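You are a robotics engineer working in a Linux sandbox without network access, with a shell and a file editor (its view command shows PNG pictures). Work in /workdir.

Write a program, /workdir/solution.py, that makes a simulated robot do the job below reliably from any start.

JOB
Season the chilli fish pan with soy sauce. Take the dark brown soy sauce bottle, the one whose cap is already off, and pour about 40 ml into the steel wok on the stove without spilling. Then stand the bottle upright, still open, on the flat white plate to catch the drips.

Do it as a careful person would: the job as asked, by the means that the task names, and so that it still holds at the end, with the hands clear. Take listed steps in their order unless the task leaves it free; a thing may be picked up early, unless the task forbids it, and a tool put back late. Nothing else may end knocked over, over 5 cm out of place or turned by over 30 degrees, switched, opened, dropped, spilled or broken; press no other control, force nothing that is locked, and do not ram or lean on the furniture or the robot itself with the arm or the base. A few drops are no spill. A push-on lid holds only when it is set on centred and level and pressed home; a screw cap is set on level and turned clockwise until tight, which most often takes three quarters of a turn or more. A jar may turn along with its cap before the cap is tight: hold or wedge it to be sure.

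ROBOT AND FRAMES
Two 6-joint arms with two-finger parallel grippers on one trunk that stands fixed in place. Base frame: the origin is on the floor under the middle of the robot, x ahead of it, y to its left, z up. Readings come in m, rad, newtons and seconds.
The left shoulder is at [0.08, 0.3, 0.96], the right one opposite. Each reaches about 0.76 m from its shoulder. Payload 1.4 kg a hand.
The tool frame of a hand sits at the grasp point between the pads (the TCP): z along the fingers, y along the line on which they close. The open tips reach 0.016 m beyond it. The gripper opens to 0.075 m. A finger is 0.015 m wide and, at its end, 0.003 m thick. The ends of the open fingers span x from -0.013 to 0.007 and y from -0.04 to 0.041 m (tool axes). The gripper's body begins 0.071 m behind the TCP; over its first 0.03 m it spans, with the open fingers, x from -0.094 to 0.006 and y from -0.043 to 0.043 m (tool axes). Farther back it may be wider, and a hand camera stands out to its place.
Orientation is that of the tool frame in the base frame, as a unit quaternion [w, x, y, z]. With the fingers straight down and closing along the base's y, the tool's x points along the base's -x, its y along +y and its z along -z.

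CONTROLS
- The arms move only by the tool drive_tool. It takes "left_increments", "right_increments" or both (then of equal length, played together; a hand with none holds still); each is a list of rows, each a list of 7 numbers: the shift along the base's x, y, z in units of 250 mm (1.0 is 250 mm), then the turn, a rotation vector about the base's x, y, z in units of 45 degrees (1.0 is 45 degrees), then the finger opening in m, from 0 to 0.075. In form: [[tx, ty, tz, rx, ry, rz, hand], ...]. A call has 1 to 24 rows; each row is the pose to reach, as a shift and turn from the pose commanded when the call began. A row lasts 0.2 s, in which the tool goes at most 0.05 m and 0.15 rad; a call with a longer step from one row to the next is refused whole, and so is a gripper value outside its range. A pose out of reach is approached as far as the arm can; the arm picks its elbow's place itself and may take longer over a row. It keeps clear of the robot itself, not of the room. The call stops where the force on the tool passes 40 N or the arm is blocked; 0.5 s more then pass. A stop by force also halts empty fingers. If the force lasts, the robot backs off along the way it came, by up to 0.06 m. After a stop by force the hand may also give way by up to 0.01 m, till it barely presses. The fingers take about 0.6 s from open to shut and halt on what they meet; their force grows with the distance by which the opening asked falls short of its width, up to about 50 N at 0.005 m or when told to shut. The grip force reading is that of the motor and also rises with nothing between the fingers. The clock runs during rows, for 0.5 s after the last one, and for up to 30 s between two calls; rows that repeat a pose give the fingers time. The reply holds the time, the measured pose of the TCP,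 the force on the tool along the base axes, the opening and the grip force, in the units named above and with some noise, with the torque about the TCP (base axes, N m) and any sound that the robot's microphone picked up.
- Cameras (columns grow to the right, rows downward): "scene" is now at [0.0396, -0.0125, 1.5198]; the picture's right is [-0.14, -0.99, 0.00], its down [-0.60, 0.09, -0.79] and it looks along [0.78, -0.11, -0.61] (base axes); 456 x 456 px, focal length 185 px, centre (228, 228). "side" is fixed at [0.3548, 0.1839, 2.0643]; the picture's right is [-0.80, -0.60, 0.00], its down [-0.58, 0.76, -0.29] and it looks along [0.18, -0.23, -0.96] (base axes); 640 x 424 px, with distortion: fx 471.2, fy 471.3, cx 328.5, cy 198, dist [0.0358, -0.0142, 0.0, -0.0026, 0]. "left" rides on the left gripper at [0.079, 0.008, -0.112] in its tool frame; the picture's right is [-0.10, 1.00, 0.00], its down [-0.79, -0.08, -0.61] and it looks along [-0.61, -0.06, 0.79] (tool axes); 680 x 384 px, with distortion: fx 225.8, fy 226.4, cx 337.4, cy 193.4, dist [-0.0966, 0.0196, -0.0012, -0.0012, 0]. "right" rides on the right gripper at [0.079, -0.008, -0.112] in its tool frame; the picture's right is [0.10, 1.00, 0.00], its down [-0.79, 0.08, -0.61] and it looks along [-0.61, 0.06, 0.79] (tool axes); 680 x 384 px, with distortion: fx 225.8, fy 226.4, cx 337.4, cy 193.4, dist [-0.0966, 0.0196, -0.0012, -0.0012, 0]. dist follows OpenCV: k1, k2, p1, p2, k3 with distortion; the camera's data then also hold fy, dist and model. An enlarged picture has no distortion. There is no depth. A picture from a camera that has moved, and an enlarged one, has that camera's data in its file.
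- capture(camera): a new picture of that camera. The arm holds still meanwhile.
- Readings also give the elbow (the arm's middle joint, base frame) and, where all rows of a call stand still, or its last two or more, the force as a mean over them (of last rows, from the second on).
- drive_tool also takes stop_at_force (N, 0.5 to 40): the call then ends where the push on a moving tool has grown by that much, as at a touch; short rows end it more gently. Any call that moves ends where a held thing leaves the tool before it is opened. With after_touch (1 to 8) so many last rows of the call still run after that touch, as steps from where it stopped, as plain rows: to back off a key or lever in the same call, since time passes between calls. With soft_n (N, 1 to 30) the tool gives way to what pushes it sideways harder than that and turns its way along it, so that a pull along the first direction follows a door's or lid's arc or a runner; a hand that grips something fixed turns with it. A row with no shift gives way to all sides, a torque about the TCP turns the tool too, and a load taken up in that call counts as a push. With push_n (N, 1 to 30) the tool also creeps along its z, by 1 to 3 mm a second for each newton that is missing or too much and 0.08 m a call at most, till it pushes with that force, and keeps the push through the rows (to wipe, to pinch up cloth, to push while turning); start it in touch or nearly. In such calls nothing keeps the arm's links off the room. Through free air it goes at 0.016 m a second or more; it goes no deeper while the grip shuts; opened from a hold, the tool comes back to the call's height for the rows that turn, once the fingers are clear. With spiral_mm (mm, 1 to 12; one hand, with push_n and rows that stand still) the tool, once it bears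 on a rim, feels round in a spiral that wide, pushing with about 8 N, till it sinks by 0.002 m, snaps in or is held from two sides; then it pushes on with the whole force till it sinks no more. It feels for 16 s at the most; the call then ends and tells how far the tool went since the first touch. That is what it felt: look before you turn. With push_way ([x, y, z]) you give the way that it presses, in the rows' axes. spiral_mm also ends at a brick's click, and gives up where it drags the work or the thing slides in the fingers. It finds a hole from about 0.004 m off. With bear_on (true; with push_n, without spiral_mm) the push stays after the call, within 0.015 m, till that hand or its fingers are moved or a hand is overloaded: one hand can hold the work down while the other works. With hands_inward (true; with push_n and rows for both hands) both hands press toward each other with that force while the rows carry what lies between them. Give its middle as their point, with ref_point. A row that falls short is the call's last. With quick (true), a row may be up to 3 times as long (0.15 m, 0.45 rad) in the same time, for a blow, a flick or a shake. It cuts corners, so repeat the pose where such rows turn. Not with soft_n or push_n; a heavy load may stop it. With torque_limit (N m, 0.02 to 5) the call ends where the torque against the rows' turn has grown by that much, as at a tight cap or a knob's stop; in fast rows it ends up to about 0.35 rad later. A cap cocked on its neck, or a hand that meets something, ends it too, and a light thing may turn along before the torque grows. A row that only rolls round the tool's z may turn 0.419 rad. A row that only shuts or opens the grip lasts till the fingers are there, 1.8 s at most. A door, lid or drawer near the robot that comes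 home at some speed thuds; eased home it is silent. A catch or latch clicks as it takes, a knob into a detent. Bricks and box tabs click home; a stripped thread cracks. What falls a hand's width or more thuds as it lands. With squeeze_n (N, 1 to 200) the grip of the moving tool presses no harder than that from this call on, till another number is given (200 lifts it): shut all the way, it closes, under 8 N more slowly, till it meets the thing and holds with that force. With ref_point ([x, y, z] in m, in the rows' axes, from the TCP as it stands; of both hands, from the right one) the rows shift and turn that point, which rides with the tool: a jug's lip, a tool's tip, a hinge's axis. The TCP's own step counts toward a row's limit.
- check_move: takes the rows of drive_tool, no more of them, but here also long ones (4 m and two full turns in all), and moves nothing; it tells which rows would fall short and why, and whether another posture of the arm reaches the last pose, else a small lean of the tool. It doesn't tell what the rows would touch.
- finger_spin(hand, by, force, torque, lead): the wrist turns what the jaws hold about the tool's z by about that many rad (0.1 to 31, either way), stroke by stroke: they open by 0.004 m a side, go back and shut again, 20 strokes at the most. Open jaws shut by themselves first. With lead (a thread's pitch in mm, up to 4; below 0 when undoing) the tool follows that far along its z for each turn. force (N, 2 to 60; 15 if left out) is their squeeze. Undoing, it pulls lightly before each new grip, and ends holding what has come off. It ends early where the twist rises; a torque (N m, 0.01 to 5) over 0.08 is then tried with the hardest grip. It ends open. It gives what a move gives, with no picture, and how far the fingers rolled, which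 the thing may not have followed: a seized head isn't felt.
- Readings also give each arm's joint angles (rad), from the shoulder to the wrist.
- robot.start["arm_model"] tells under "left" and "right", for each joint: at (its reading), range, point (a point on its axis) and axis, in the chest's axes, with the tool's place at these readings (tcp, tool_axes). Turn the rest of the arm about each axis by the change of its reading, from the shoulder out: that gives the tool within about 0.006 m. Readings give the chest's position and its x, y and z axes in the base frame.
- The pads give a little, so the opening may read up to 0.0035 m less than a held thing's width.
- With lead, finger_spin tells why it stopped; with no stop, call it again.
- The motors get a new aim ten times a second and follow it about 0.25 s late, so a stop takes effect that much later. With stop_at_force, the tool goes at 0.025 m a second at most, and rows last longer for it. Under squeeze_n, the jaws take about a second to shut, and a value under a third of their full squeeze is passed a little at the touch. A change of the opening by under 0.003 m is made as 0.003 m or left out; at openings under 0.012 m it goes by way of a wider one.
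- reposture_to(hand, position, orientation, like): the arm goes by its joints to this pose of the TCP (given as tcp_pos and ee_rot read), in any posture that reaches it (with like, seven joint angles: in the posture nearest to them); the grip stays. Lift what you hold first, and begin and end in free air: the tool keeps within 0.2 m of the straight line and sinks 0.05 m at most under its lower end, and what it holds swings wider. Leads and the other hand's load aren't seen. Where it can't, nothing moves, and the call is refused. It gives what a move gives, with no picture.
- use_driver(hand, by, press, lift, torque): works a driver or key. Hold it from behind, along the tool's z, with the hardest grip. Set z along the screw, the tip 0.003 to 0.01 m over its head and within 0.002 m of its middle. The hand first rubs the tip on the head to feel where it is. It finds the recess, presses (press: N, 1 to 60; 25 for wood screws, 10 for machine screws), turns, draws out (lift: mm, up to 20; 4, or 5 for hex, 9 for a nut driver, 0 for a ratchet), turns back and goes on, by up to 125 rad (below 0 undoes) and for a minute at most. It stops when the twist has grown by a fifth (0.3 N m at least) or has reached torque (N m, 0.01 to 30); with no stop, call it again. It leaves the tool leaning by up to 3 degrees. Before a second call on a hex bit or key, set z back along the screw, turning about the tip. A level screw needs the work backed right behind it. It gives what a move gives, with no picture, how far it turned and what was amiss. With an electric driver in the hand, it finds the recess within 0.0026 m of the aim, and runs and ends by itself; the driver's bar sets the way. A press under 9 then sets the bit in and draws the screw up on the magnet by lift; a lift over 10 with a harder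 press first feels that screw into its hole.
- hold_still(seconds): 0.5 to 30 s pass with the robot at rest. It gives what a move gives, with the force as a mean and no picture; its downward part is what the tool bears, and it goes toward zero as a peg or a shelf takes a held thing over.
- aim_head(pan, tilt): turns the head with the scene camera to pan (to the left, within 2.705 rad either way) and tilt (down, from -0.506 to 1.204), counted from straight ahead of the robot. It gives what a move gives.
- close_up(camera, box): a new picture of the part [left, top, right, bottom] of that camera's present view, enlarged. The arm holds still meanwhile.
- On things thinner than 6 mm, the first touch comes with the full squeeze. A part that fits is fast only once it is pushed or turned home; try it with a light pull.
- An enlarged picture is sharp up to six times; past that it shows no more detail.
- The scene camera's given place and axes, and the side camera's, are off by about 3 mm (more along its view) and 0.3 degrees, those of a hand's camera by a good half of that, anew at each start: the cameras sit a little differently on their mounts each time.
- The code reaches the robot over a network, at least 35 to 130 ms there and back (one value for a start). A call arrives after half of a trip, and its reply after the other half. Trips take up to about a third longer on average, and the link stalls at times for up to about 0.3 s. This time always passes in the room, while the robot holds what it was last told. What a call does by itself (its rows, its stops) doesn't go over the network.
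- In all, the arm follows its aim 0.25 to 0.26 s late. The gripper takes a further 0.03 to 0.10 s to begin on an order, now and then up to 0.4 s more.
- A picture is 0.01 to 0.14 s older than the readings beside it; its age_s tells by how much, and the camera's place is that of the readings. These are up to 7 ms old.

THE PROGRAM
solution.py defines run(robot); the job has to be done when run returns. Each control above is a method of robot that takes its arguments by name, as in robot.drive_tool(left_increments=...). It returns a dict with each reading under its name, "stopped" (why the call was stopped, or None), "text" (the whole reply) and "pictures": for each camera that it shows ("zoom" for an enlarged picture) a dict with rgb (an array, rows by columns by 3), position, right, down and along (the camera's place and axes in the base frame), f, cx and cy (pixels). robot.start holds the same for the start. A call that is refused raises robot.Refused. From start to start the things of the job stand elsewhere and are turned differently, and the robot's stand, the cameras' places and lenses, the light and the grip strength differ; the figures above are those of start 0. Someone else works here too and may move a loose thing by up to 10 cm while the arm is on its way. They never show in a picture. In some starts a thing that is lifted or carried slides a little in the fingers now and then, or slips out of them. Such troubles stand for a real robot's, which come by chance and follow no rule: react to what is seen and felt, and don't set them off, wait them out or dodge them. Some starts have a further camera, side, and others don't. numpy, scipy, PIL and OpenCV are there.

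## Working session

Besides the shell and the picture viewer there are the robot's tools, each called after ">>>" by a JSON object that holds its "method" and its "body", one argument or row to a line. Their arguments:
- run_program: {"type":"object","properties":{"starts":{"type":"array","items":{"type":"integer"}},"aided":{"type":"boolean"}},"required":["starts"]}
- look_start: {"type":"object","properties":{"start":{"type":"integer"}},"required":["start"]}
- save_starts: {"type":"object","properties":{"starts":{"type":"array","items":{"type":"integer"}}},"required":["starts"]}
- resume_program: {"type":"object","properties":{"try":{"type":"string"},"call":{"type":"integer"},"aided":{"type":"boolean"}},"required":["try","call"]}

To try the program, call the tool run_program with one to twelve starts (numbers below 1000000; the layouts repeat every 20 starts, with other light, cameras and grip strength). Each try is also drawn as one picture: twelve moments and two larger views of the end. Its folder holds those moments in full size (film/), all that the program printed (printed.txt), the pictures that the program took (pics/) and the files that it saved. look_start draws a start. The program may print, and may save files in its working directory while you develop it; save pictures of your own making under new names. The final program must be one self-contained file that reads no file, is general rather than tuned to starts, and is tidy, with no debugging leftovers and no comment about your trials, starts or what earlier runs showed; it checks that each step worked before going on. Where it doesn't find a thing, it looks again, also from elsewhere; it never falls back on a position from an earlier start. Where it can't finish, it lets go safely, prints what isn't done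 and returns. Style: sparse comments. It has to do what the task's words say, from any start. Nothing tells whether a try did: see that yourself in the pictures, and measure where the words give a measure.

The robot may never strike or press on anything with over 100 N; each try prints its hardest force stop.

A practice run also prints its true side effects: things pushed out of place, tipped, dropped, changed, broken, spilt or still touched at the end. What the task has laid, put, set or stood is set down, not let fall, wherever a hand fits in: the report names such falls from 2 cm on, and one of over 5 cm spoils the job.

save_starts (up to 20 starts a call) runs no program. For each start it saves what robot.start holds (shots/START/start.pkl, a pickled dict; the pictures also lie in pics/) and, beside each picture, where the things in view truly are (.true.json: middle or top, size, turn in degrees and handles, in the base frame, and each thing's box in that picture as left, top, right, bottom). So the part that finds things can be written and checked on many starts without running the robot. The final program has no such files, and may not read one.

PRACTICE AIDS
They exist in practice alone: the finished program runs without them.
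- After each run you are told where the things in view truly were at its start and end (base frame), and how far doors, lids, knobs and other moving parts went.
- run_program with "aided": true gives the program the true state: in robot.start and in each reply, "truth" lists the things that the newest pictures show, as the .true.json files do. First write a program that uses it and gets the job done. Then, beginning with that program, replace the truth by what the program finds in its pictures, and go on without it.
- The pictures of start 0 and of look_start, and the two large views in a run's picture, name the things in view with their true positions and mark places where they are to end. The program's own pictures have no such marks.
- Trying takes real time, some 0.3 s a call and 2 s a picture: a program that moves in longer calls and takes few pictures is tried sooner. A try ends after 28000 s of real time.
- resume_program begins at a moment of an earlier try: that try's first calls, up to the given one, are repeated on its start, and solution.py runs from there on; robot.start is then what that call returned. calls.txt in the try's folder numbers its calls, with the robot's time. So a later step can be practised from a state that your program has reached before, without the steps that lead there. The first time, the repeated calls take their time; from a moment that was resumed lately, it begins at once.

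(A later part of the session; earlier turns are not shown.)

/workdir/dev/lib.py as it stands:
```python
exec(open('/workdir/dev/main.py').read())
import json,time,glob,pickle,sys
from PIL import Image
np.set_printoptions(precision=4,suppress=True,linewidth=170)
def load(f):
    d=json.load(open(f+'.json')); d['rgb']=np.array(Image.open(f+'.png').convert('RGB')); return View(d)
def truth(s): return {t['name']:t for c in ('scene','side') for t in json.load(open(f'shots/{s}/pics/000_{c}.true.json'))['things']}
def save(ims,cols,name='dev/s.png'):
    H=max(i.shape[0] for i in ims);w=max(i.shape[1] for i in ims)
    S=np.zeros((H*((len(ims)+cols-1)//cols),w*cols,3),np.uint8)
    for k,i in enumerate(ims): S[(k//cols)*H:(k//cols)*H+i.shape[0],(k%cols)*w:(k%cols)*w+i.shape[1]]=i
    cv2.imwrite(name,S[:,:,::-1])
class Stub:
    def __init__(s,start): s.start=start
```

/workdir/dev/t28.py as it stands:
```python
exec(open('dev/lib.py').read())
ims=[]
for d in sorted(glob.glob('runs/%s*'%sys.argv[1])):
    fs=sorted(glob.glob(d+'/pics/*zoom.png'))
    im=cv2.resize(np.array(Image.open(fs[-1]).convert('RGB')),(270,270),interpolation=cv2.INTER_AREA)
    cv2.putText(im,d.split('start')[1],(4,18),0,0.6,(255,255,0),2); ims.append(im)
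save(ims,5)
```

>>> {"method": "run_program", "body": {
  "starts": [170,171,172,173,174,175,176,177,178,179]
}}

```text
start 170: the program ran to its end; ended at 122 s after 150 calls; force stops 0; side effects: none; picture: runs/035_start170/film.png
truly, at the start (base frame, m): soy sauce bottle middle [0.349, 0.224, 0.994], turned -70.0 degrees; steel kadai middle [0.672, -0.06, 1.076], turned -89.0 degrees; serving plate middle [0.581, 0.273, 0.92], turned -164.0 degrees; back right burner knob middle [0.522, -0.338, 0.954], turned to 0.0 degrees (shut 0.0, open 170.0); back left burner knob middle [0.522, -0.205, 0.954], turned to 0.0 degrees (shut 0.0, open 170.0); front right burner knob middle [0.522, -0.471, 0.954], turned to 0.0 degrees (shut 0.0, open 170.0); bottle cap middle [0.5, 0.5, 0.918], turned -90.0 degrees; front left burner knob middle [0.522, -0.072, 0.954], turned to 0.0 degrees (shut 0.0, open 170.0); tablespoon middle [0.48, 0.7, 0.919], turned -90.0 degrees; pan support middle [0.667, -0.375, 1.012], turned -41.0 degrees; small burner head middle [0.667, -0.375, 1.008], turned -40.0 degrees; top drawer unit drawer middle [0.562, 0.435, 0.779], slid to 0.0 (shut 0.0, open 0.475); steel skimmer middle [0.608, -0.115, 1.103], turned -142.0 degrees
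truly, at the end (base frame, m): soy sauce bottle middle [0.58, 0.272, 1.0], turned -58.0 degrees; steel kadai middle [0.672, -0.06, 1.076], turned -89.0 degrees; serving plate middle [0.581, 0.273, 0.92], turned -164.0 degrees; back right burner knob middle [0.522, -0.338, 0.954], turned to 0.0 degrees (shut 0.0, open 170.0); back left burner knob middle [0.522, -0.205, 0.954], turned to 0.0 degrees (shut 0.0, open 170.0); front right burner knob middle [0.522, -0.471, 0.954], turned to 0.0 degrees (shut 0.0, open 170.0); front left burner knob middle [0.522, -0.072, 0.954], turned to 0.0 degrees (shut 0.0, open 170.0); bottle cap middle [0.5, 0.5, 0.918], turned -90.0 degrees; pan support middle [0.667, -0.375, 1.012], turned -41.0 degrees; small burner head middle [0.667, -0.375, 1.008], turned -40.0 degrees; steel skimmer middle [0.608, -0.115, 1.103], turned -142.0 degrees
truly, parts that move: back right burner knob turns from 0 (shut) to 170 (open) degrees: 0 at the start, 0 to 0 on the way, 0 at the end; back left burner knob turns from 0 (shut) to 170 (open) degrees: 0 at the start, 0 to 0 on the way, 0 at the end; front right burner knob turns from 0 (shut) to 170 (open) degrees: 0 at the start, 0 to 0 on the way, 0 at the end; front left burner knob turns from 0 (shut) to 170 (open) degrees: 0 at the start, 0 to 0 on the way, 0 at the end; top drawer unit drawer slides from 0 (shut) to 475 (open) mm: 0 at the start, 0 to 0 on the way, 0 at the end; igniter button slides from 0 (shut) to 6 (open) mm: -0 at the start, -0 to -0 on the way, -0 at the end
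Poured 38 of 119 ml.
Done: the bottle stands open on the plate.

start 171: the program ran to its end; ended at 127 s after 152 calls; force stops 0; side effects: none; picture: runs/035_start171/film.png
truly, at the start (base frame, m): soy sauce bottle middle [0.39, 0.256, 0.994], turned 76.0 degrees; steel kadai middle [0.672, -0.06, 1.076], turned -89.0 degrees; serving plate middle [0.584, 0.267, 0.92], turned -87.0 degrees; back right burner knob middle [0.522, -0.338, 0.954], turned to 0.0 degrees (shut 0.0, open 170.0); back left burner knob middle [0.522, -0.205, 0.954], turned to 0.0 degrees (shut 0.0, open 170.0); front right burner knob middle [0.522, -0.471, 0.954], turned to 0.0 degrees (shut 0.0, open 170.0); bottle cap middle [0.5, 0.5, 0.918], turned -90.0 degrees; front left burner knob middle [0.522, -0.072, 0.954], turned to 0.0 degrees (shut 0.0, open 170.0); tablespoon middle [0.48, 0.7, 0.919], turned -90.0 degrees; igniter button middle [0.54, -0.007, 0.951], slid to -0.0 (shut 0.0, open 0.006); pan support middle [0.667, -0.375, 1.012], turned -41.0 degrees; small burner head middle [0.667, -0.375, 1.008], turned -40.0 degrees; top drawer unit drawer middle [0.562, 0.435, 0.779], slid to 0.0 (shut 0.0, open 0.475); steel skimmer middle [0.608, -0.115, 1.103], turned -142.0 degrees
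truly, at the end (base frame, m): soy sauce bottle middle [0.587, 0.27, 1.0], turned 79.0 degrees; steel kadai middle [0.672, -0.06, 1.076], turned -89.0 degrees; serving plate middle [0.584, 0.267, 0.92], turned -87.0 degrees; back right burner knob middle [0.522, -0.338, 0.954], turned to 0.0 degrees (shut 0.0, open 170.0); back left burner knob middle [0.522, -0.205, 0.954], turned to 0.0 degrees (shut 0.0, open 170.0); front right burner knob middle [0.522, -0.471, 0.954], turned to 0.0 degrees (shut 0.0, open 170.0); front left burner knob middle [0.522, -0.072, 0.954], turned to 0.0 degrees (shut 0.0, open 170.0); igniter button middle [0.54, -0.007, 0.951], slid to -0.0 (shut 0.0, open 0.006); bottle cap middle [0.5, 0.5, 0.918], turned -90.0 degrees; pan support middle [0.667, -0.375, 1.012], turned -41.0 degrees; small burner head middle [0.667, -0.375, 1.008], turned -40.0 degrees; steel skimmer middle [0.608, -0.115, 1.103], turned -142.0 degrees
truly, parts that move: back right burner knob turns from 0 (shut) to 170 (open) degrees: 0 at the start, 0 to 0 on the way, 0 at the end; back left burner knob turns from 0 (shut) to 170 (open) degrees: 0 at the start, 0 to 0 on the way, 0 at the end; front right burner knob turns from 0 (shut) to 170 (open) degrees: 0 at the start, 0 to 0 on the way, 0 at the end; front left burner knob turns from 0 (shut) to 170 (open) degrees: 0 at the start, 0 to 0 on the way, 0 at the end; igniter button slides from 0 (shut) to 6 (open) mm: -0 at the start, -0 to -0 on the way, -0 at the end; top drawer unit drawer slides from 0 (shut) to 475 (open) mm: 0 at the start, 0 to 0 on the way, 0 at the end; second drawer unit drawer slides from 0 (shut) to 475 (open) mm: 0 at the start, 0 to 0 on the way, 0 at the end
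Poured 39 of 117 ml.
Done: the bottle stands open on the plate.

start 172: the program ran to its end; ended at 117 s after 138 calls; force stops 0; side effects: none; picture: runs/035_start172/film.png
truly, at the start (base frame, m): soy sauce bottle middle [0.537, -0.042, 0.994], turned 179.0 degrees; steel kadai middle [0.468, -0.482, 1.076], turned -134.0 degrees; serving plate middle [0.597, -0.209, 0.92], turned 41.0 degrees; front left burner knob middle [0.354, -0.385, 0.954], turned to 0.0 degrees (shut 0.0, open 170.0); igniter button middle [0.413, -0.352, 0.951], slid to -0.0 (shut 0.0, open 0.006); back left burner knob middle [0.259, -0.479, 0.954], turned to 0.0 degrees (shut 0.0, open 170.0); steel skimmer middle [0.383, -0.476, 1.103], turned 173.0 degrees; large burner head middle [0.468, -0.482, 1.008], turned -60.0 degrees; pan support middle [0.468, -0.482, 1.012], turned -88.0 degrees; back right burner knob middle [0.165, -0.573, 0.954], turned to 0.0 degrees (shut 0.0, open 170.0); small burner head middle [0.242, -0.702, 1.008], turned -85.0 degrees; pan support middle [0.242, -0.702, 1.012], turned -86.0 degrees; gas stove middle [0.455, -0.683, 0.958], turned -135.0 degrees; chopped garlic bowl middle [0.707, -0.361, 0.929], turned -135.0 degrees; front right burner knob middle [0.071, -0.667, 0.954], turned to 0.0 degrees (shut 0.0, open 170.0)
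truly, at the end (base frame, m): soy sauce bottle middle [0.6, -0.208, 1.0], turned 154.0 degrees; steel kadai middle [0.468, -0.482, 1.076], turned -134.0 degrees; serving plate middle [0.597, -0.209, 0.92], turned 41.0 degrees; front left burner knob middle [0.354, -0.385, 0.954], turned to 0.0 degrees (shut 0.0, open 170.0); steel skimmer middle [0.383, -0.476, 1.103], turned 173.0 degrees; back left burner knob middle [0.259, -0.479, 0.954], turned to 0.0 degrees (shut 0.0, open 170.0); pan support middle [0.468, -0.482, 1.012], turned -88.0 degrees; back right burner knob middle [0.165, -0.573, 0.954], turned to 0.0 degrees (shut 0.0, open 170.0)
truly, parts that move: front left burner knob turns from 0 (shut) to 170 (open) degrees: 0 at the start, 0 to 0 on the way, 0 at the end; igniter button slides from 0 (shut) to 6 (open) mm: -0 at the start, -0 to -0 on the way, -0 at the end; back left burner knob turns from 0 (shut) to 170 (open) degrees: 0 at the start, 0 to 0 on the way, 0 at the end; back right burner knob turns from 0 (shut) to 170 (open) degrees: 0 at the start, 0 to 0 on the way, 0 at the end; front right burner knob turns from 0 (shut) to 170 (open) degrees: 0 at the start, 0 to 0 on the way, 0 at the end; top drawer unit drawer slides from 0 (shut) to 475 (open) mm: 0 at the start, 0 to 0 on the way, 0 at the end; second drawer unit drawer slides from 0 (shut) to 475 (open) mm: 0 at the start, 0 to 0 on the way, 0 at the end
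Poured 38 of 87 ml.
Done: the bottle stands open on the plate.

start 173: the program ran to its end; ended at 149 s after 167 calls; force stops 0; side effects: none; picture: runs/035_start173/film.png
truly, at the start (base frame, m): soy sauce bottle middle [0.43, 0.14, 0.994], turned -84.0 degrees; steel kadai middle [0.672, -0.11, 1.076], turned -89.0 degrees; serving plate middle [0.6, 0.15, 0.92], turned -90.0 degrees; back left burner knob middle [0.522, -0.255, 0.954], turned to 0.0 degrees (shut 0.0, open 170.0); back right burner knob middle [0.522, -0.388, 0.954], turned to 0.0 degrees (shut 0.0, open 170.0); bottle cap middle [0.5, 0.45, 0.918], turned -90.0 degrees; front left burner knob middle [0.522, -0.122, 0.954], turned to 0.0 degrees (shut 0.0, open 170.0); tablespoon middle [0.48, 0.65, 0.919], turned -90.0 degrees; front right burner knob middle [0.522, -0.521, 0.954], turned to 0.0 degrees (shut 0.0, open 170.0); igniter button middle [0.54, -0.057, 0.951], slid to -0.0 (shut 0.0, open 0.006); pan support middle [0.667, -0.425, 1.012], turned -41.0 degrees; small burner head middle [0.667, -0.425, 1.008], turned -40.0 degrees; steel skimmer middle [0.608, -0.165, 1.103], turned -142.0 degrees; top drawer unit drawer middle [0.562, 0.385, 0.779], slid to 0.0 (shut 0.0, open 0.475); pan support middle [0.672, -0.11, 1.012], turned -43.0 degrees; large burner head middle [0.672, -0.11, 1.008], turned -15.0 degrees
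truly, at the end (base frame, m): soy sauce bottle middle [0.601, 0.146, 1.0], turned -89.0 degrees; steel kadai middle [0.672, -0.11, 1.076], turned -89.0 degrees; serving plate middle [0.6, 0.15, 0.92], turned -90.0 degrees; back left burner knob middle [0.522, -0.255, 0.954], turned to 0.0 degrees (shut 0.0, open 170.0); back right burner knob middle [0.522, -0.388, 0.954], turned to 0.0 degrees (shut 0.0, open 170.0); front left burner knob middle [0.522, -0.122, 0.954], turned to 0.0 degrees (shut 0.0, open 170.0); front right burner knob middle [0.522, -0.521, 0.954], turned to 0.0 degrees (shut 0.0, open 170.0); igniter button middle [0.54, -0.057, 0.951], slid to -0.0 (shut 0.0, open 0.006); bottle cap middle [0.5, 0.45, 0.918], turned -90.0 degrees; pan support middle [0.667, -0.425, 1.012], turned -41.0 degrees; small burner head middle [0.667, -0.425, 1.008], turned -40.0 degrees; steel skimmer middle [0.608, -0.165, 1.103], turned -142.0 degrees; pan support middle [0.672, -0.11, 1.012], turned -43.0 degrees; large burner head middle [0.672, -0.11, 1.008], turned -15.0 degrees
truly, parts that move: back left burner knob turns from 0 (shut) to 170 (open) degrees: 0 at the start, 0 to 0 on the way, 0 at the end; back right burner knob turns from 0 (shut) to 170 (open) degrees: 0 at the start, 0 to 0 on the way, 0 at the end; front left burner knob turns from 0 (shut) to 170 (open) degrees: 0 at the start, 0 to 0 on the way, 0 at the end; front right burner knob turns from 0 (shut) to 170 (open) degrees: 0 at the start, 0 to 0 on the way, 0 at the end; igniter button slides from 0 (shut) to 6 (open) mm: -0 at the start, -0 to -0 on the way, -0 at the end; top drawer unit drawer slides from 0 (shut) to 475 (open) mm: 0 at the start, 0 to 0 on the way, 0 at the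 end
Poured 39 of 121 ml.
Done: the bottle stands open on the plate.

start 174: the program ran to its end; ended at 136 s after 163 calls; force stops 0; side effects: none; picture: runs/035_start174/film.png
truly, at the start (base frame, m): soy sauce bottle middle [0.415, 0.263, 0.994], turned 61.0 degrees; steel kadai middle [0.672, -0.06, 1.076], turned -89.0 degrees; serving plate middle [0.591, 0.291, 0.92], turned -86.0 degrees; back right burner knob middle [0.522, -0.338, 0.954], turned to 0.0 degrees (shut 0.0, open 170.0); back left burner knob middle [0.522, -0.205, 0.954], turned to 0.0 degrees (shut 0.0, open 170.0); front right burner knob middle [0.522, -0.471, 0.954], turned to 0.0 degrees (shut 0.0, open 170.0); bottle cap middle [0.5, 0.5, 0.918], turned -90.0 degrees; front left burner knob middle [0.522, -0.072, 0.954], turned to 0.0 degrees (shut 0.0, open 170.0); tablespoon middle [0.48, 0.7, 0.919], turned -90.0 degrees; igniter button middle [0.54, -0.007, 0.951], slid to -0.0 (shut 0.0, open 0.006); pan support middle [0.667, -0.375, 1.012], turned -41.0 degrees; small burner head middle [0.667, -0.375, 1.008], turned -40.0 degrees; top drawer unit drawer middle [0.562, 0.435, 0.779], slid to 0.0 (shut 0.0, open 0.475); steel skimmer middle [0.608, -0.115, 1.103], turned -142.0 degrees
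truly, at the end (base frame, m): soy sauce bottle middle [0.592, 0.287, 1.0], turned 71.0 degrees; steel kadai middle [0.672, -0.06, 1.076], turned -89.0 degrees; serving plate middle [0.591, 0.291, 0.92], turned -86.0 degrees; back right burner knob middle [0.522, -0.338, 0.954], turned to 0.0 degrees (shut 0.0, open 170.0); back left burner knob middle [0.522, -0.205, 0.954], turned to 0.0 degrees (shut 0.0, open 170.0); front right burner knob middle [0.522, -0.471, 0.954], turned to 0.0 degrees (shut 0.0, open 170.0); front left burner knob middle [0.522, -0.072, 0.954], turned to 0.0 degrees (shut 0.0, open 170.0); bottle cap middle [0.5, 0.5, 0.918], turned -90.0 degrees; pan support middle [0.667, -0.375, 1.012], turned -41.0 degrees; small burner head middle [0.667, -0.375, 1.008], turned -40.0 degrees; steel skimmer middle [0.608, -0.115, 1.103], turned -142.0 degrees
truly, parts that move: back right burner knob turns from 0 (shut) to 170 (open) degrees: 0 at the start, 0 to 0 on the way, 0 at the end; back left burner knob turns from 0 (shut) to 170 (open) degrees: 0 at the start, 0 to 0 on the way, 0 at the end; front right burner knob turns from 0 (shut) to 170 (open) degrees: 0 at the start, 0 to 0 on the way, 0 at the end; front left burner knob turns from 0 (shut) to 170 (open) degrees: 0 at the start, 0 to 0 on the way, 0 at the end; igniter button slides from 0 (shut) to 6 (open) mm: -0 at the start, -0 to -0 on the way, -0 at the end; top drawer unit drawer slides from 0 (shut) to 475 (open) mm: 0 at the start, 0 to 0 on the way, 0 at the end; second drawer unit drawer slides from 0 (shut) to 475 (open) mm: 0 at the start, 0 to 0 on the way, 0 at the end
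Poured 42 of 117 ml.
Done: the bottle stands open on the plate.

start 175: the program ran to its end; ended at 139 s after 157 calls; force stops 0; side effects: none; picture: runs/035_start175/film.png
truly, at the start (base frame, m): soy sauce bottle middle [0.384, 0.184, 0.994], turned -177.0 degrees; steel kadai middle [0.672, -0.06, 1.076], turned -89.0 degrees; serving plate middle [0.6, 0.2, 0.92], turned -90.0 degrees; back right burner knob middle [0.522, -0.338, 0.954], turned to 0.0 degrees (shut 0.0, open 170.0); back left burner knob middle [0.522, -0.205, 0.954], turned to 0.0 degrees (shut 0.0, open 170.0); front right burner knob middle [0.522, -0.471, 0.954], turned to 0.0 degrees (shut 0.0, open 170.0); bottle cap middle [0.5, 0.5, 0.918], turned -90.0 degrees; front left burner knob middle [0.522, -0.072, 0.954], turned to 0.0 degrees (shut 0.0, open 170.0); tablespoon middle [0.48, 0.7, 0.919], turned -90.0 degrees; igniter button middle [0.54, -0.007, 0.951], slid to -0.0 (shut 0.0, open 0.006); pan support middle [0.667, -0.375, 1.012], turned -41.0 degrees; small burner head middle [0.667, -0.375, 1.008], turned -40.0 degrees; top drawer unit drawer middle [0.562, 0.435, 0.779], slid to 0.0 (shut 0.0, open 0.475); steel skimmer middle [0.608, -0.115, 1.103], turned -142.0 degrees
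truly, at the end (base frame, m): soy sauce bottle middle [0.601, 0.195, 1.0], turned -178.0 degrees; steel kadai middle [0.672, -0.06, 1.076], turned -89.0 degrees; serving plate middle [0.6, 0.2, 0.92], turned -90.0 degrees; back right burner knob middle [0.522, -0.338, 0.954], turned to 0.0 degrees (shut 0.0, open 170.0); back left burner knob middle [0.522, -0.205, 0.954], turned to 0.0 degrees (shut 0.0, open 170.0); front right burner knob middle [0.522, -0.471, 0.954], turned to 0.0 degrees (shut 0.0, open 170.0); front left burner knob middle [0.522, -0.072, 0.954], turned to 0.0 degrees (shut 0.0, open 170.0); igniter button middle [0.54, -0.007, 0.951], slid to -0.0 (shut 0.0, open 0.006); pan support middle [0.667, -0.375, 1.012], turned -41.0 degrees; small burner head middle [0.667, -0.375, 1.008], turned -40.0 degrees; bottle cap middle [0.5, 0.5, 0.918], turned -90.0 degrees; steel skimmer middle [0.608, -0.115, 1.103], turned -142.0 degrees
truly, parts that move: back right burner knob turns from 0 (shut) to 170 (open) degrees: 0 at the start, 0 to 0 on the way, 0 at the end; back left burner knob turns from 0 (shut) to 170 (open) degrees: 0 at the start, 0 to 0 on the way, 0 at the end; front right burner knob turns from 0 (shut) to 170 (open) degrees: 0 at the start, 0 to 0 on the way, 0 at the end; front left burner knob turns from 0 (shut) to 170 (open) degrees: 0 at the start, 0 to 0 on the way, 0 at the end; igniter button slides from 0 (shut) to 6 (open) mm: -0 at the start, -0 to -0 on the way, -0 at the end; top drawer unit drawer slides from 0 (shut) to 475 (open) mm: 0 at the start, 0 to 0 on the way, 0 at the end
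Poured 41 of 91 ml.
Done: the bottle stands open on the plate.

start 176: the program ran to its end; ended at 135 s after 172 calls; force stops 0; side effects: none; picture: runs/035_start176/film.png
truly, at the start (base frame, m): soy sauce bottle middle [0.564, -0.063, 0.994], turned 65.0 degrees; steel kadai middle [0.503, -0.447, 1.076], turned -134.0 degrees; serving plate middle [0.678, -0.165, 0.92], turned -137.0 degrees; front left burner knob middle [0.389, -0.349, 0.954], turned to 0.0 degrees (shut 0.0, open 170.0); back left burner knob middle [0.295, -0.443, 0.954], turned to 0.0 degrees (shut 0.0, open 170.0); igniter button middle [0.448, -0.316, 0.951], slid to -0.0 (shut 0.0, open 0.006); steel skimmer middle [0.419, -0.44, 1.103], turned 173.0 degrees; large burner head middle [0.503, -0.447, 1.008], turned -60.0 degrees; pan support middle [0.503, -0.447, 1.012], turned -88.0 degrees; back right burner knob middle [0.201, -0.537, 0.954], turned to 0.0 degrees (shut 0.0, open 170.0); small burner head middle [0.278, -0.666, 1.008], turned -85.0 degrees; pan support middle [0.278, -0.666, 1.012], turned -86.0 degrees; gas stove middle [0.491, -0.648, 0.958], turned -135.0 degrees; front right burner knob middle [0.107, -0.631, 0.954], turned to 0.0 degrees (shut 0.0, open 170.0); chopped garlic bowl middle [0.742, -0.325, 0.929], turned -135.0 degrees
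truly, at the end (base frame, m): soy sauce bottle middle [0.679, -0.165, 1.0], turned 45.0 degrees; steel kadai middle [0.503, -0.447, 1.076], turned -134.0 degrees; serving plate middle [0.678, -0.165, 0.92], turned -137.0 degrees; front left burner knob middle [0.389, -0.349, 0.954], turned to 0.0 degrees (shut 0.0, open 170.0); steel skimmer middle [0.419, -0.44, 1.103], turned 173.0 degrees; igniter button middle [0.448, -0.316, 0.951], slid to -0.0 (shut 0.0, open 0.006); back left burner knob middle [0.295, -0.443, 0.954], turned to 0.0 degrees (shut 0.0, open 170.0); pan support middle [0.503, -0.447, 1.012], turned -88.0 degrees; back right burner knob middle [0.201, -0.537, 0.954], turned to 0.0 degrees (shut 0.0, open 170.0)
truly, parts that move: front left burner knob turns from 0 (shut) to 170 (open) degrees: 0 at the start, 0 to 0 on the way, 0 at the end; back left burner knob turns from 0 (shut) to 170 (open) degrees: 0 at the start, 0 to 0 on the way, 0 at the end; igniter button slides from 0 (shut) to 6 (open) mm: -0 at the start, -0 to -0 on the way, -0 at the end; back right burner knob turns from 0 (shut) to 170 (open) degrees: 0 at the start, 0 to 0 on the way, 0 at the end; front right burner knob turns from 0 (shut) to 170 (open) degrees: 0 at the start, 0 to 0 on the way, 0 at the end; top drawer unit drawer slides from 0 (shut) to 475 (open) mm: 0 at the start, 0 to 0 on the way, 0 at the end; second drawer unit drawer slides from 0 (shut) to 475 (open) mm: 0 at the start, 0 to 0 on the way, 0 at the end
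Poured 45 of 121 ml.
Done: the bottle stands open on the plate.

start 177: the program ran to its end; ended at 121 s after 151 calls; force stops 0; side effects: none; picture: runs/035_start177/film.png
truly, at the start (base frame, m): soy sauce bottle middle [0.465, -0.095, 0.994], turned 169.0 degrees; steel kadai middle [0.503, -0.518, 1.076], turned -134.0 degrees; serving plate middle [0.636, -0.283, 0.92], turned -135.0 degrees; front left burner knob middle [0.389, -0.42, 0.954], turned to 0.0 degrees (shut 0.0, open 170.0); igniter button middle [0.448, -0.387, 0.951], slid to -0.0 (shut 0.0, open 0.006); back left burner knob middle [0.295, -0.514, 0.954], turned to 0.0 degrees (shut 0.0, open 170.0); pan support middle [0.503, -0.518, 1.012], turned -88.0 degrees; steel skimmer middle [0.419, -0.511, 1.103], turned 173.0 degrees; back right burner knob middle [0.201, -0.608, 0.954], turned to 0.0 degrees (shut 0.0, open 170.0)
truly, at the end (base frame, m): soy sauce bottle middle [0.644, -0.276, 1.0], turned 121.0 degrees; steel kadai middle [0.503, -0.518, 1.076], turned -134.0 degrees; serving plate middle [0.636, -0.283, 0.92], turned -135.0 degrees; front left burner knob middle [0.389, -0.42, 0.954], turned to 0.0 degrees (shut 0.0, open 170.0); igniter button middle [0.448, -0.387, 0.951], slid to -0.0 (shut 0.0, open 0.006); steel skimmer middle [0.419, -0.511, 1.103], turned 173.0 degrees; back left burner knob middle [0.295, -0.514, 0.954], turned to 0.0 degrees (shut 0.0, open 170.0); large burner head middle [0.503, -0.518, 1.008], turned -60.0 degrees; pan support middle [0.503, -0.518, 1.012], turned -88.0 degrees; back right burner knob middle [0.201, -0.608, 0.954], turned to 0.0 degrees (shut 0.0, open 170.0)
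truly, parts that move: front left burner knob turns from 0 (shut) to 170 (open) degrees: 0 at the start, 0 to 0 on the way, 0 at the end; igniter button slides from 0 (shut) to 6 (open) mm: -0 at the start, -0 to -0 on the way, -0 at the end; back left burner knob turns from 0 (shut) to 170 (open) degrees: 0 at the start, 0 to 0 on the way, 0 at the end; back right burner knob turns from 0 (shut) to 170 (open) degrees: 0 at the start, 0 to 0 on the way, 0 at the end; top drawer unit drawer slides from 0 (shut) to 475 (open) mm: 0 at the start, 0 to 0 on the way, 0 at the end
Poured 38 of 113 ml.
Done: the bottle stands open on the plate.

start 178: the program ran to its end; ended at 122 s after 147 calls; force stops 0; side effects: none; picture: runs/035_start178/film.png
truly, at the start (base frame, m): soy sauce bottle middle [0.354, 0.179, 0.994], turned 96.0 degrees; steel kadai middle [0.672, -0.06, 1.076], turned -89.0 degrees; serving plate middle [0.584, 0.269, 0.92], turned 74.0 degrees; back right burner knob middle [0.522, -0.338, 0.954], turned to 0.0 degrees (shut 0.0, open 170.0); back left burner knob middle [0.522, -0.205, 0.954], turned to 0.0 degrees (shut 0.0, open 170.0); front right burner knob middle [0.522, -0.471, 0.954], turned to 0.0 degrees (shut 0.0, open 170.0); bottle cap middle [0.5, 0.5, 0.918], turned -90.0 degrees; front left burner knob middle [0.522, -0.072, 0.954], turned to 0.0 degrees (shut 0.0, open 170.0); tablespoon middle [0.48, 0.7, 0.919], turned -90.0 degrees; igniter button middle [0.54, -0.007, 0.951], slid to -0.0 (shut 0.0, open 0.006); pan support middle [0.667, -0.375, 1.012], turned -41.0 degrees; small burner head middle [0.667, -0.375, 1.008], turned -40.0 degrees; top drawer unit drawer middle [0.562, 0.435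, 0.779], slid to 0.0 (shut 0.0, open 0.475); steel skimmer middle [0.608, -0.115, 1.103], turned -142.0 degrees
truly, at the end (base frame, m): soy sauce bottle middle [0.583, 0.268, 1.0], turned 116.0 degrees; steel kadai middle [0.672, -0.06, 1.076], turned -89.0 degrees; serving plate middle [0.584, 0.269, 0.92], turned 74.0 degrees; back right burner knob middle [0.522, -0.338, 0.954], turned to 0.0 degrees (shut 0.0, open 170.0); back left burner knob middle [0.522, -0.205, 0.954], turned to 0.0 degrees (shut 0.0, open 170.0); front right burner knob middle [0.522, -0.471, 0.954], turned to 0.0 degrees (shut 0.0, open 170.0); front left burner knob middle [0.522, -0.072, 0.954], turned to 0.0 degrees (shut 0.0, open 170.0); bottle cap middle [0.5, 0.5, 0.918], turned -90.0 degrees; pan support middle [0.667, -0.375, 1.012], turned -41.0 degrees; small burner head middle [0.667, -0.375, 1.008], turned -40.0 degrees; steel skimmer middle [0.608, -0.115, 1.103], turned -142.0 degrees
truly, parts that move: back right burner knob turns from 0 (shut) to 170 (open) degrees: 0 at the start, 0 to 0 on the way, 0 at the end; back left burner knob turns from 0 (shut) to 170 (open) degrees: 0 at the start, 0 to 0 on the way, 0 at the end; front right burner knob turns from 0 (shut) to 170 (open) degrees: 0 at the start, 0 to 0 on the way, 0 at the end; front left burner knob turns from 0 (shut) to 170 (open) degrees: 0 at the start, 0 to 0 on the way, 0 at the end; igniter button slides from 0 (shut) to 6 (open) mm: -0 at the start, -0 to -0 on the way, -0 at the end; top drawer unit drawer slides from 0 (shut) to 475 (open) mm: 0 at the start, 0 to 0 on the way, 0 at the end
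Poured 41 of 97 ml.
Done: the bottle stands open on the plate.

start 179: the program ran to its end; ended at 130 s after 158 calls; force stops 0; side effects: none; picture: runs/035_start179/film.png
truly, at the start (base frame, m): soy sauce bottle middle [0.386, 0.163, 0.994], turned 139.0 degrees; steel kadai middle [0.672, -0.11, 1.076], turned -89.0 degrees; serving plate middle [0.581, 0.212, 0.92], turned 93.0 degrees; back left burner knob middle [0.522, -0.255, 0.954], turned to 0.0 degrees (shut 0.0, open 170.0); back right burner knob middle [0.522, -0.388, 0.954], turned to 0.0 degrees (shut 0.0, open 170.0); bottle cap middle [0.5, 0.45, 0.918], turned -90.0 degrees; front left burner knob middle [0.522, -0.122, 0.954], turned to 0.0 degrees (shut 0.0, open 170.0); tablespoon middle [0.48, 0.65, 0.919], turned -90.0 degrees; front right burner knob middle [0.522, -0.521, 0.954], turned to 0.0 degrees (shut 0.0, open 170.0); igniter button middle [0.54, -0.057, 0.951], slid to -0.0 (shut 0.0, open 0.006); pan support middle [0.667, -0.425, 1.012], turned -41.0 degrees; small burner head middle [0.667, -0.425, 1.008], turned -40.0 degrees; steel skimmer middle [0.608, -0.165, 1.103], turned -142.0 degrees; top drawer unit drawer middle [0.562, 0.385, 0.779], slid to 0.0 (shut 0.0, open 0.475); pan support middle [0.672, -0.11, 1.012], turned -43.0 degrees; large burner head middle [0.672, -0.11, 1.008], turned -15.0 degrees
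truly, at the end (base frame, m): soy sauce bottle middle [0.583, 0.212, 1.0], turned 153.0 degrees; steel kadai middle [0.672, -0.11, 1.076], turned -89.0 degrees; serving plate middle [0.581, 0.212, 0.92], turned 93.0 degrees; back left burner knob middle [0.522, -0.255, 0.954], turned to 0.0 degrees (shut 0.0, open 170.0); back right burner knob middle [0.522, -0.388, 0.954], turned to 0.0 degrees (shut 0.0, open 170.0); front left burner knob middle [0.522, -0.122, 0.954], turned to 0.0 degrees (shut 0.0, open 170.0); front right burner knob middle [0.522, -0.521, 0.954], turned to 0.0 degrees (shut 0.0, open 170.0); igniter button middle [0.54, -0.057, 0.951], slid to -0.0 (shut 0.0, open 0.006); bottle cap middle [0.5, 0.45, 0.918], turned -90.0 degrees; pan support middle [0.667, -0.425, 1.012], turned -41.0 degrees; small burner head middle [0.667, -0.425, 1.008], turned -40.0 degrees; steel skimmer middle [0.608, -0.165, 1.103], turned -142.0 degrees; pan support middle [0.672, -0.11, 1.012], turned -43.0 degrees; large burner head middle [0.672, -0.11, 1.008], turned -15.0 degrees
truly, parts that move: back left burner knob turns from 0 (shut) to 170 (open) degrees: 0 at the start, 0 to 0 on the way, 0 at the end; back right burner knob turns from 0 (shut) to 170 (open) degrees: 0 at the start, 0 to 0 on the way, 0 at the end; front left burner knob turns from 0 (shut) to 170 (open) degrees: 0 at the start, 0 to 0 on the way, 0 at the end; front right burner knob turns from 0 (shut) to 170 (open) degrees: 0 at the start, 0 to 0 on the way, 0 at the end; igniter button slides from 0 (shut) to 6 (open) mm: -0 at the start, -0 to -0 on the way, -0 at the end; top drawer unit drawer slides from 0 (shut) to 475 (open) mm: 0 at the start, 0 to 0 on the way, 0 at the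 end
Poured 40 of 100 ml.
Done: the bottle stands open on the plate.
```

```bash
cd /workdir && python dev/t28.py 035; md5sum solution.py runs/035_start179/solution.py; grep -nE "open\(|import |truth|pickle|json|imread|np\.load" solution.py; awk 'length>120' solution.py | wc -l
```

```text
5eb65450eca2107c12ff32ea832b443a  solution.py
5eb65450eca2107c12ff32ea832b443a  runs/035_start179/solution.py
2:import cv2
3:import numpy as np
4:from scipy.ndimage import gaussian_filter1d, grey_opening, maximum_filter, maximum_filter1d
5:from scipy.optimize import brentq, least_squares
6:from scipy.spatial.transform import Rotation
0
```

View /workdir/dev/s.png

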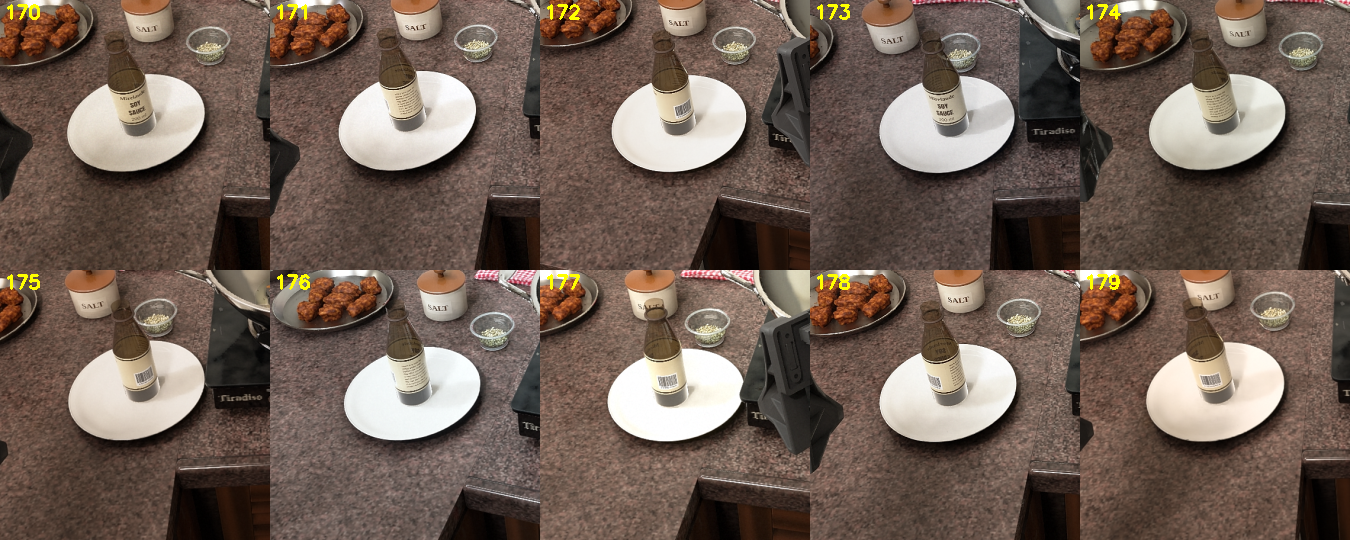

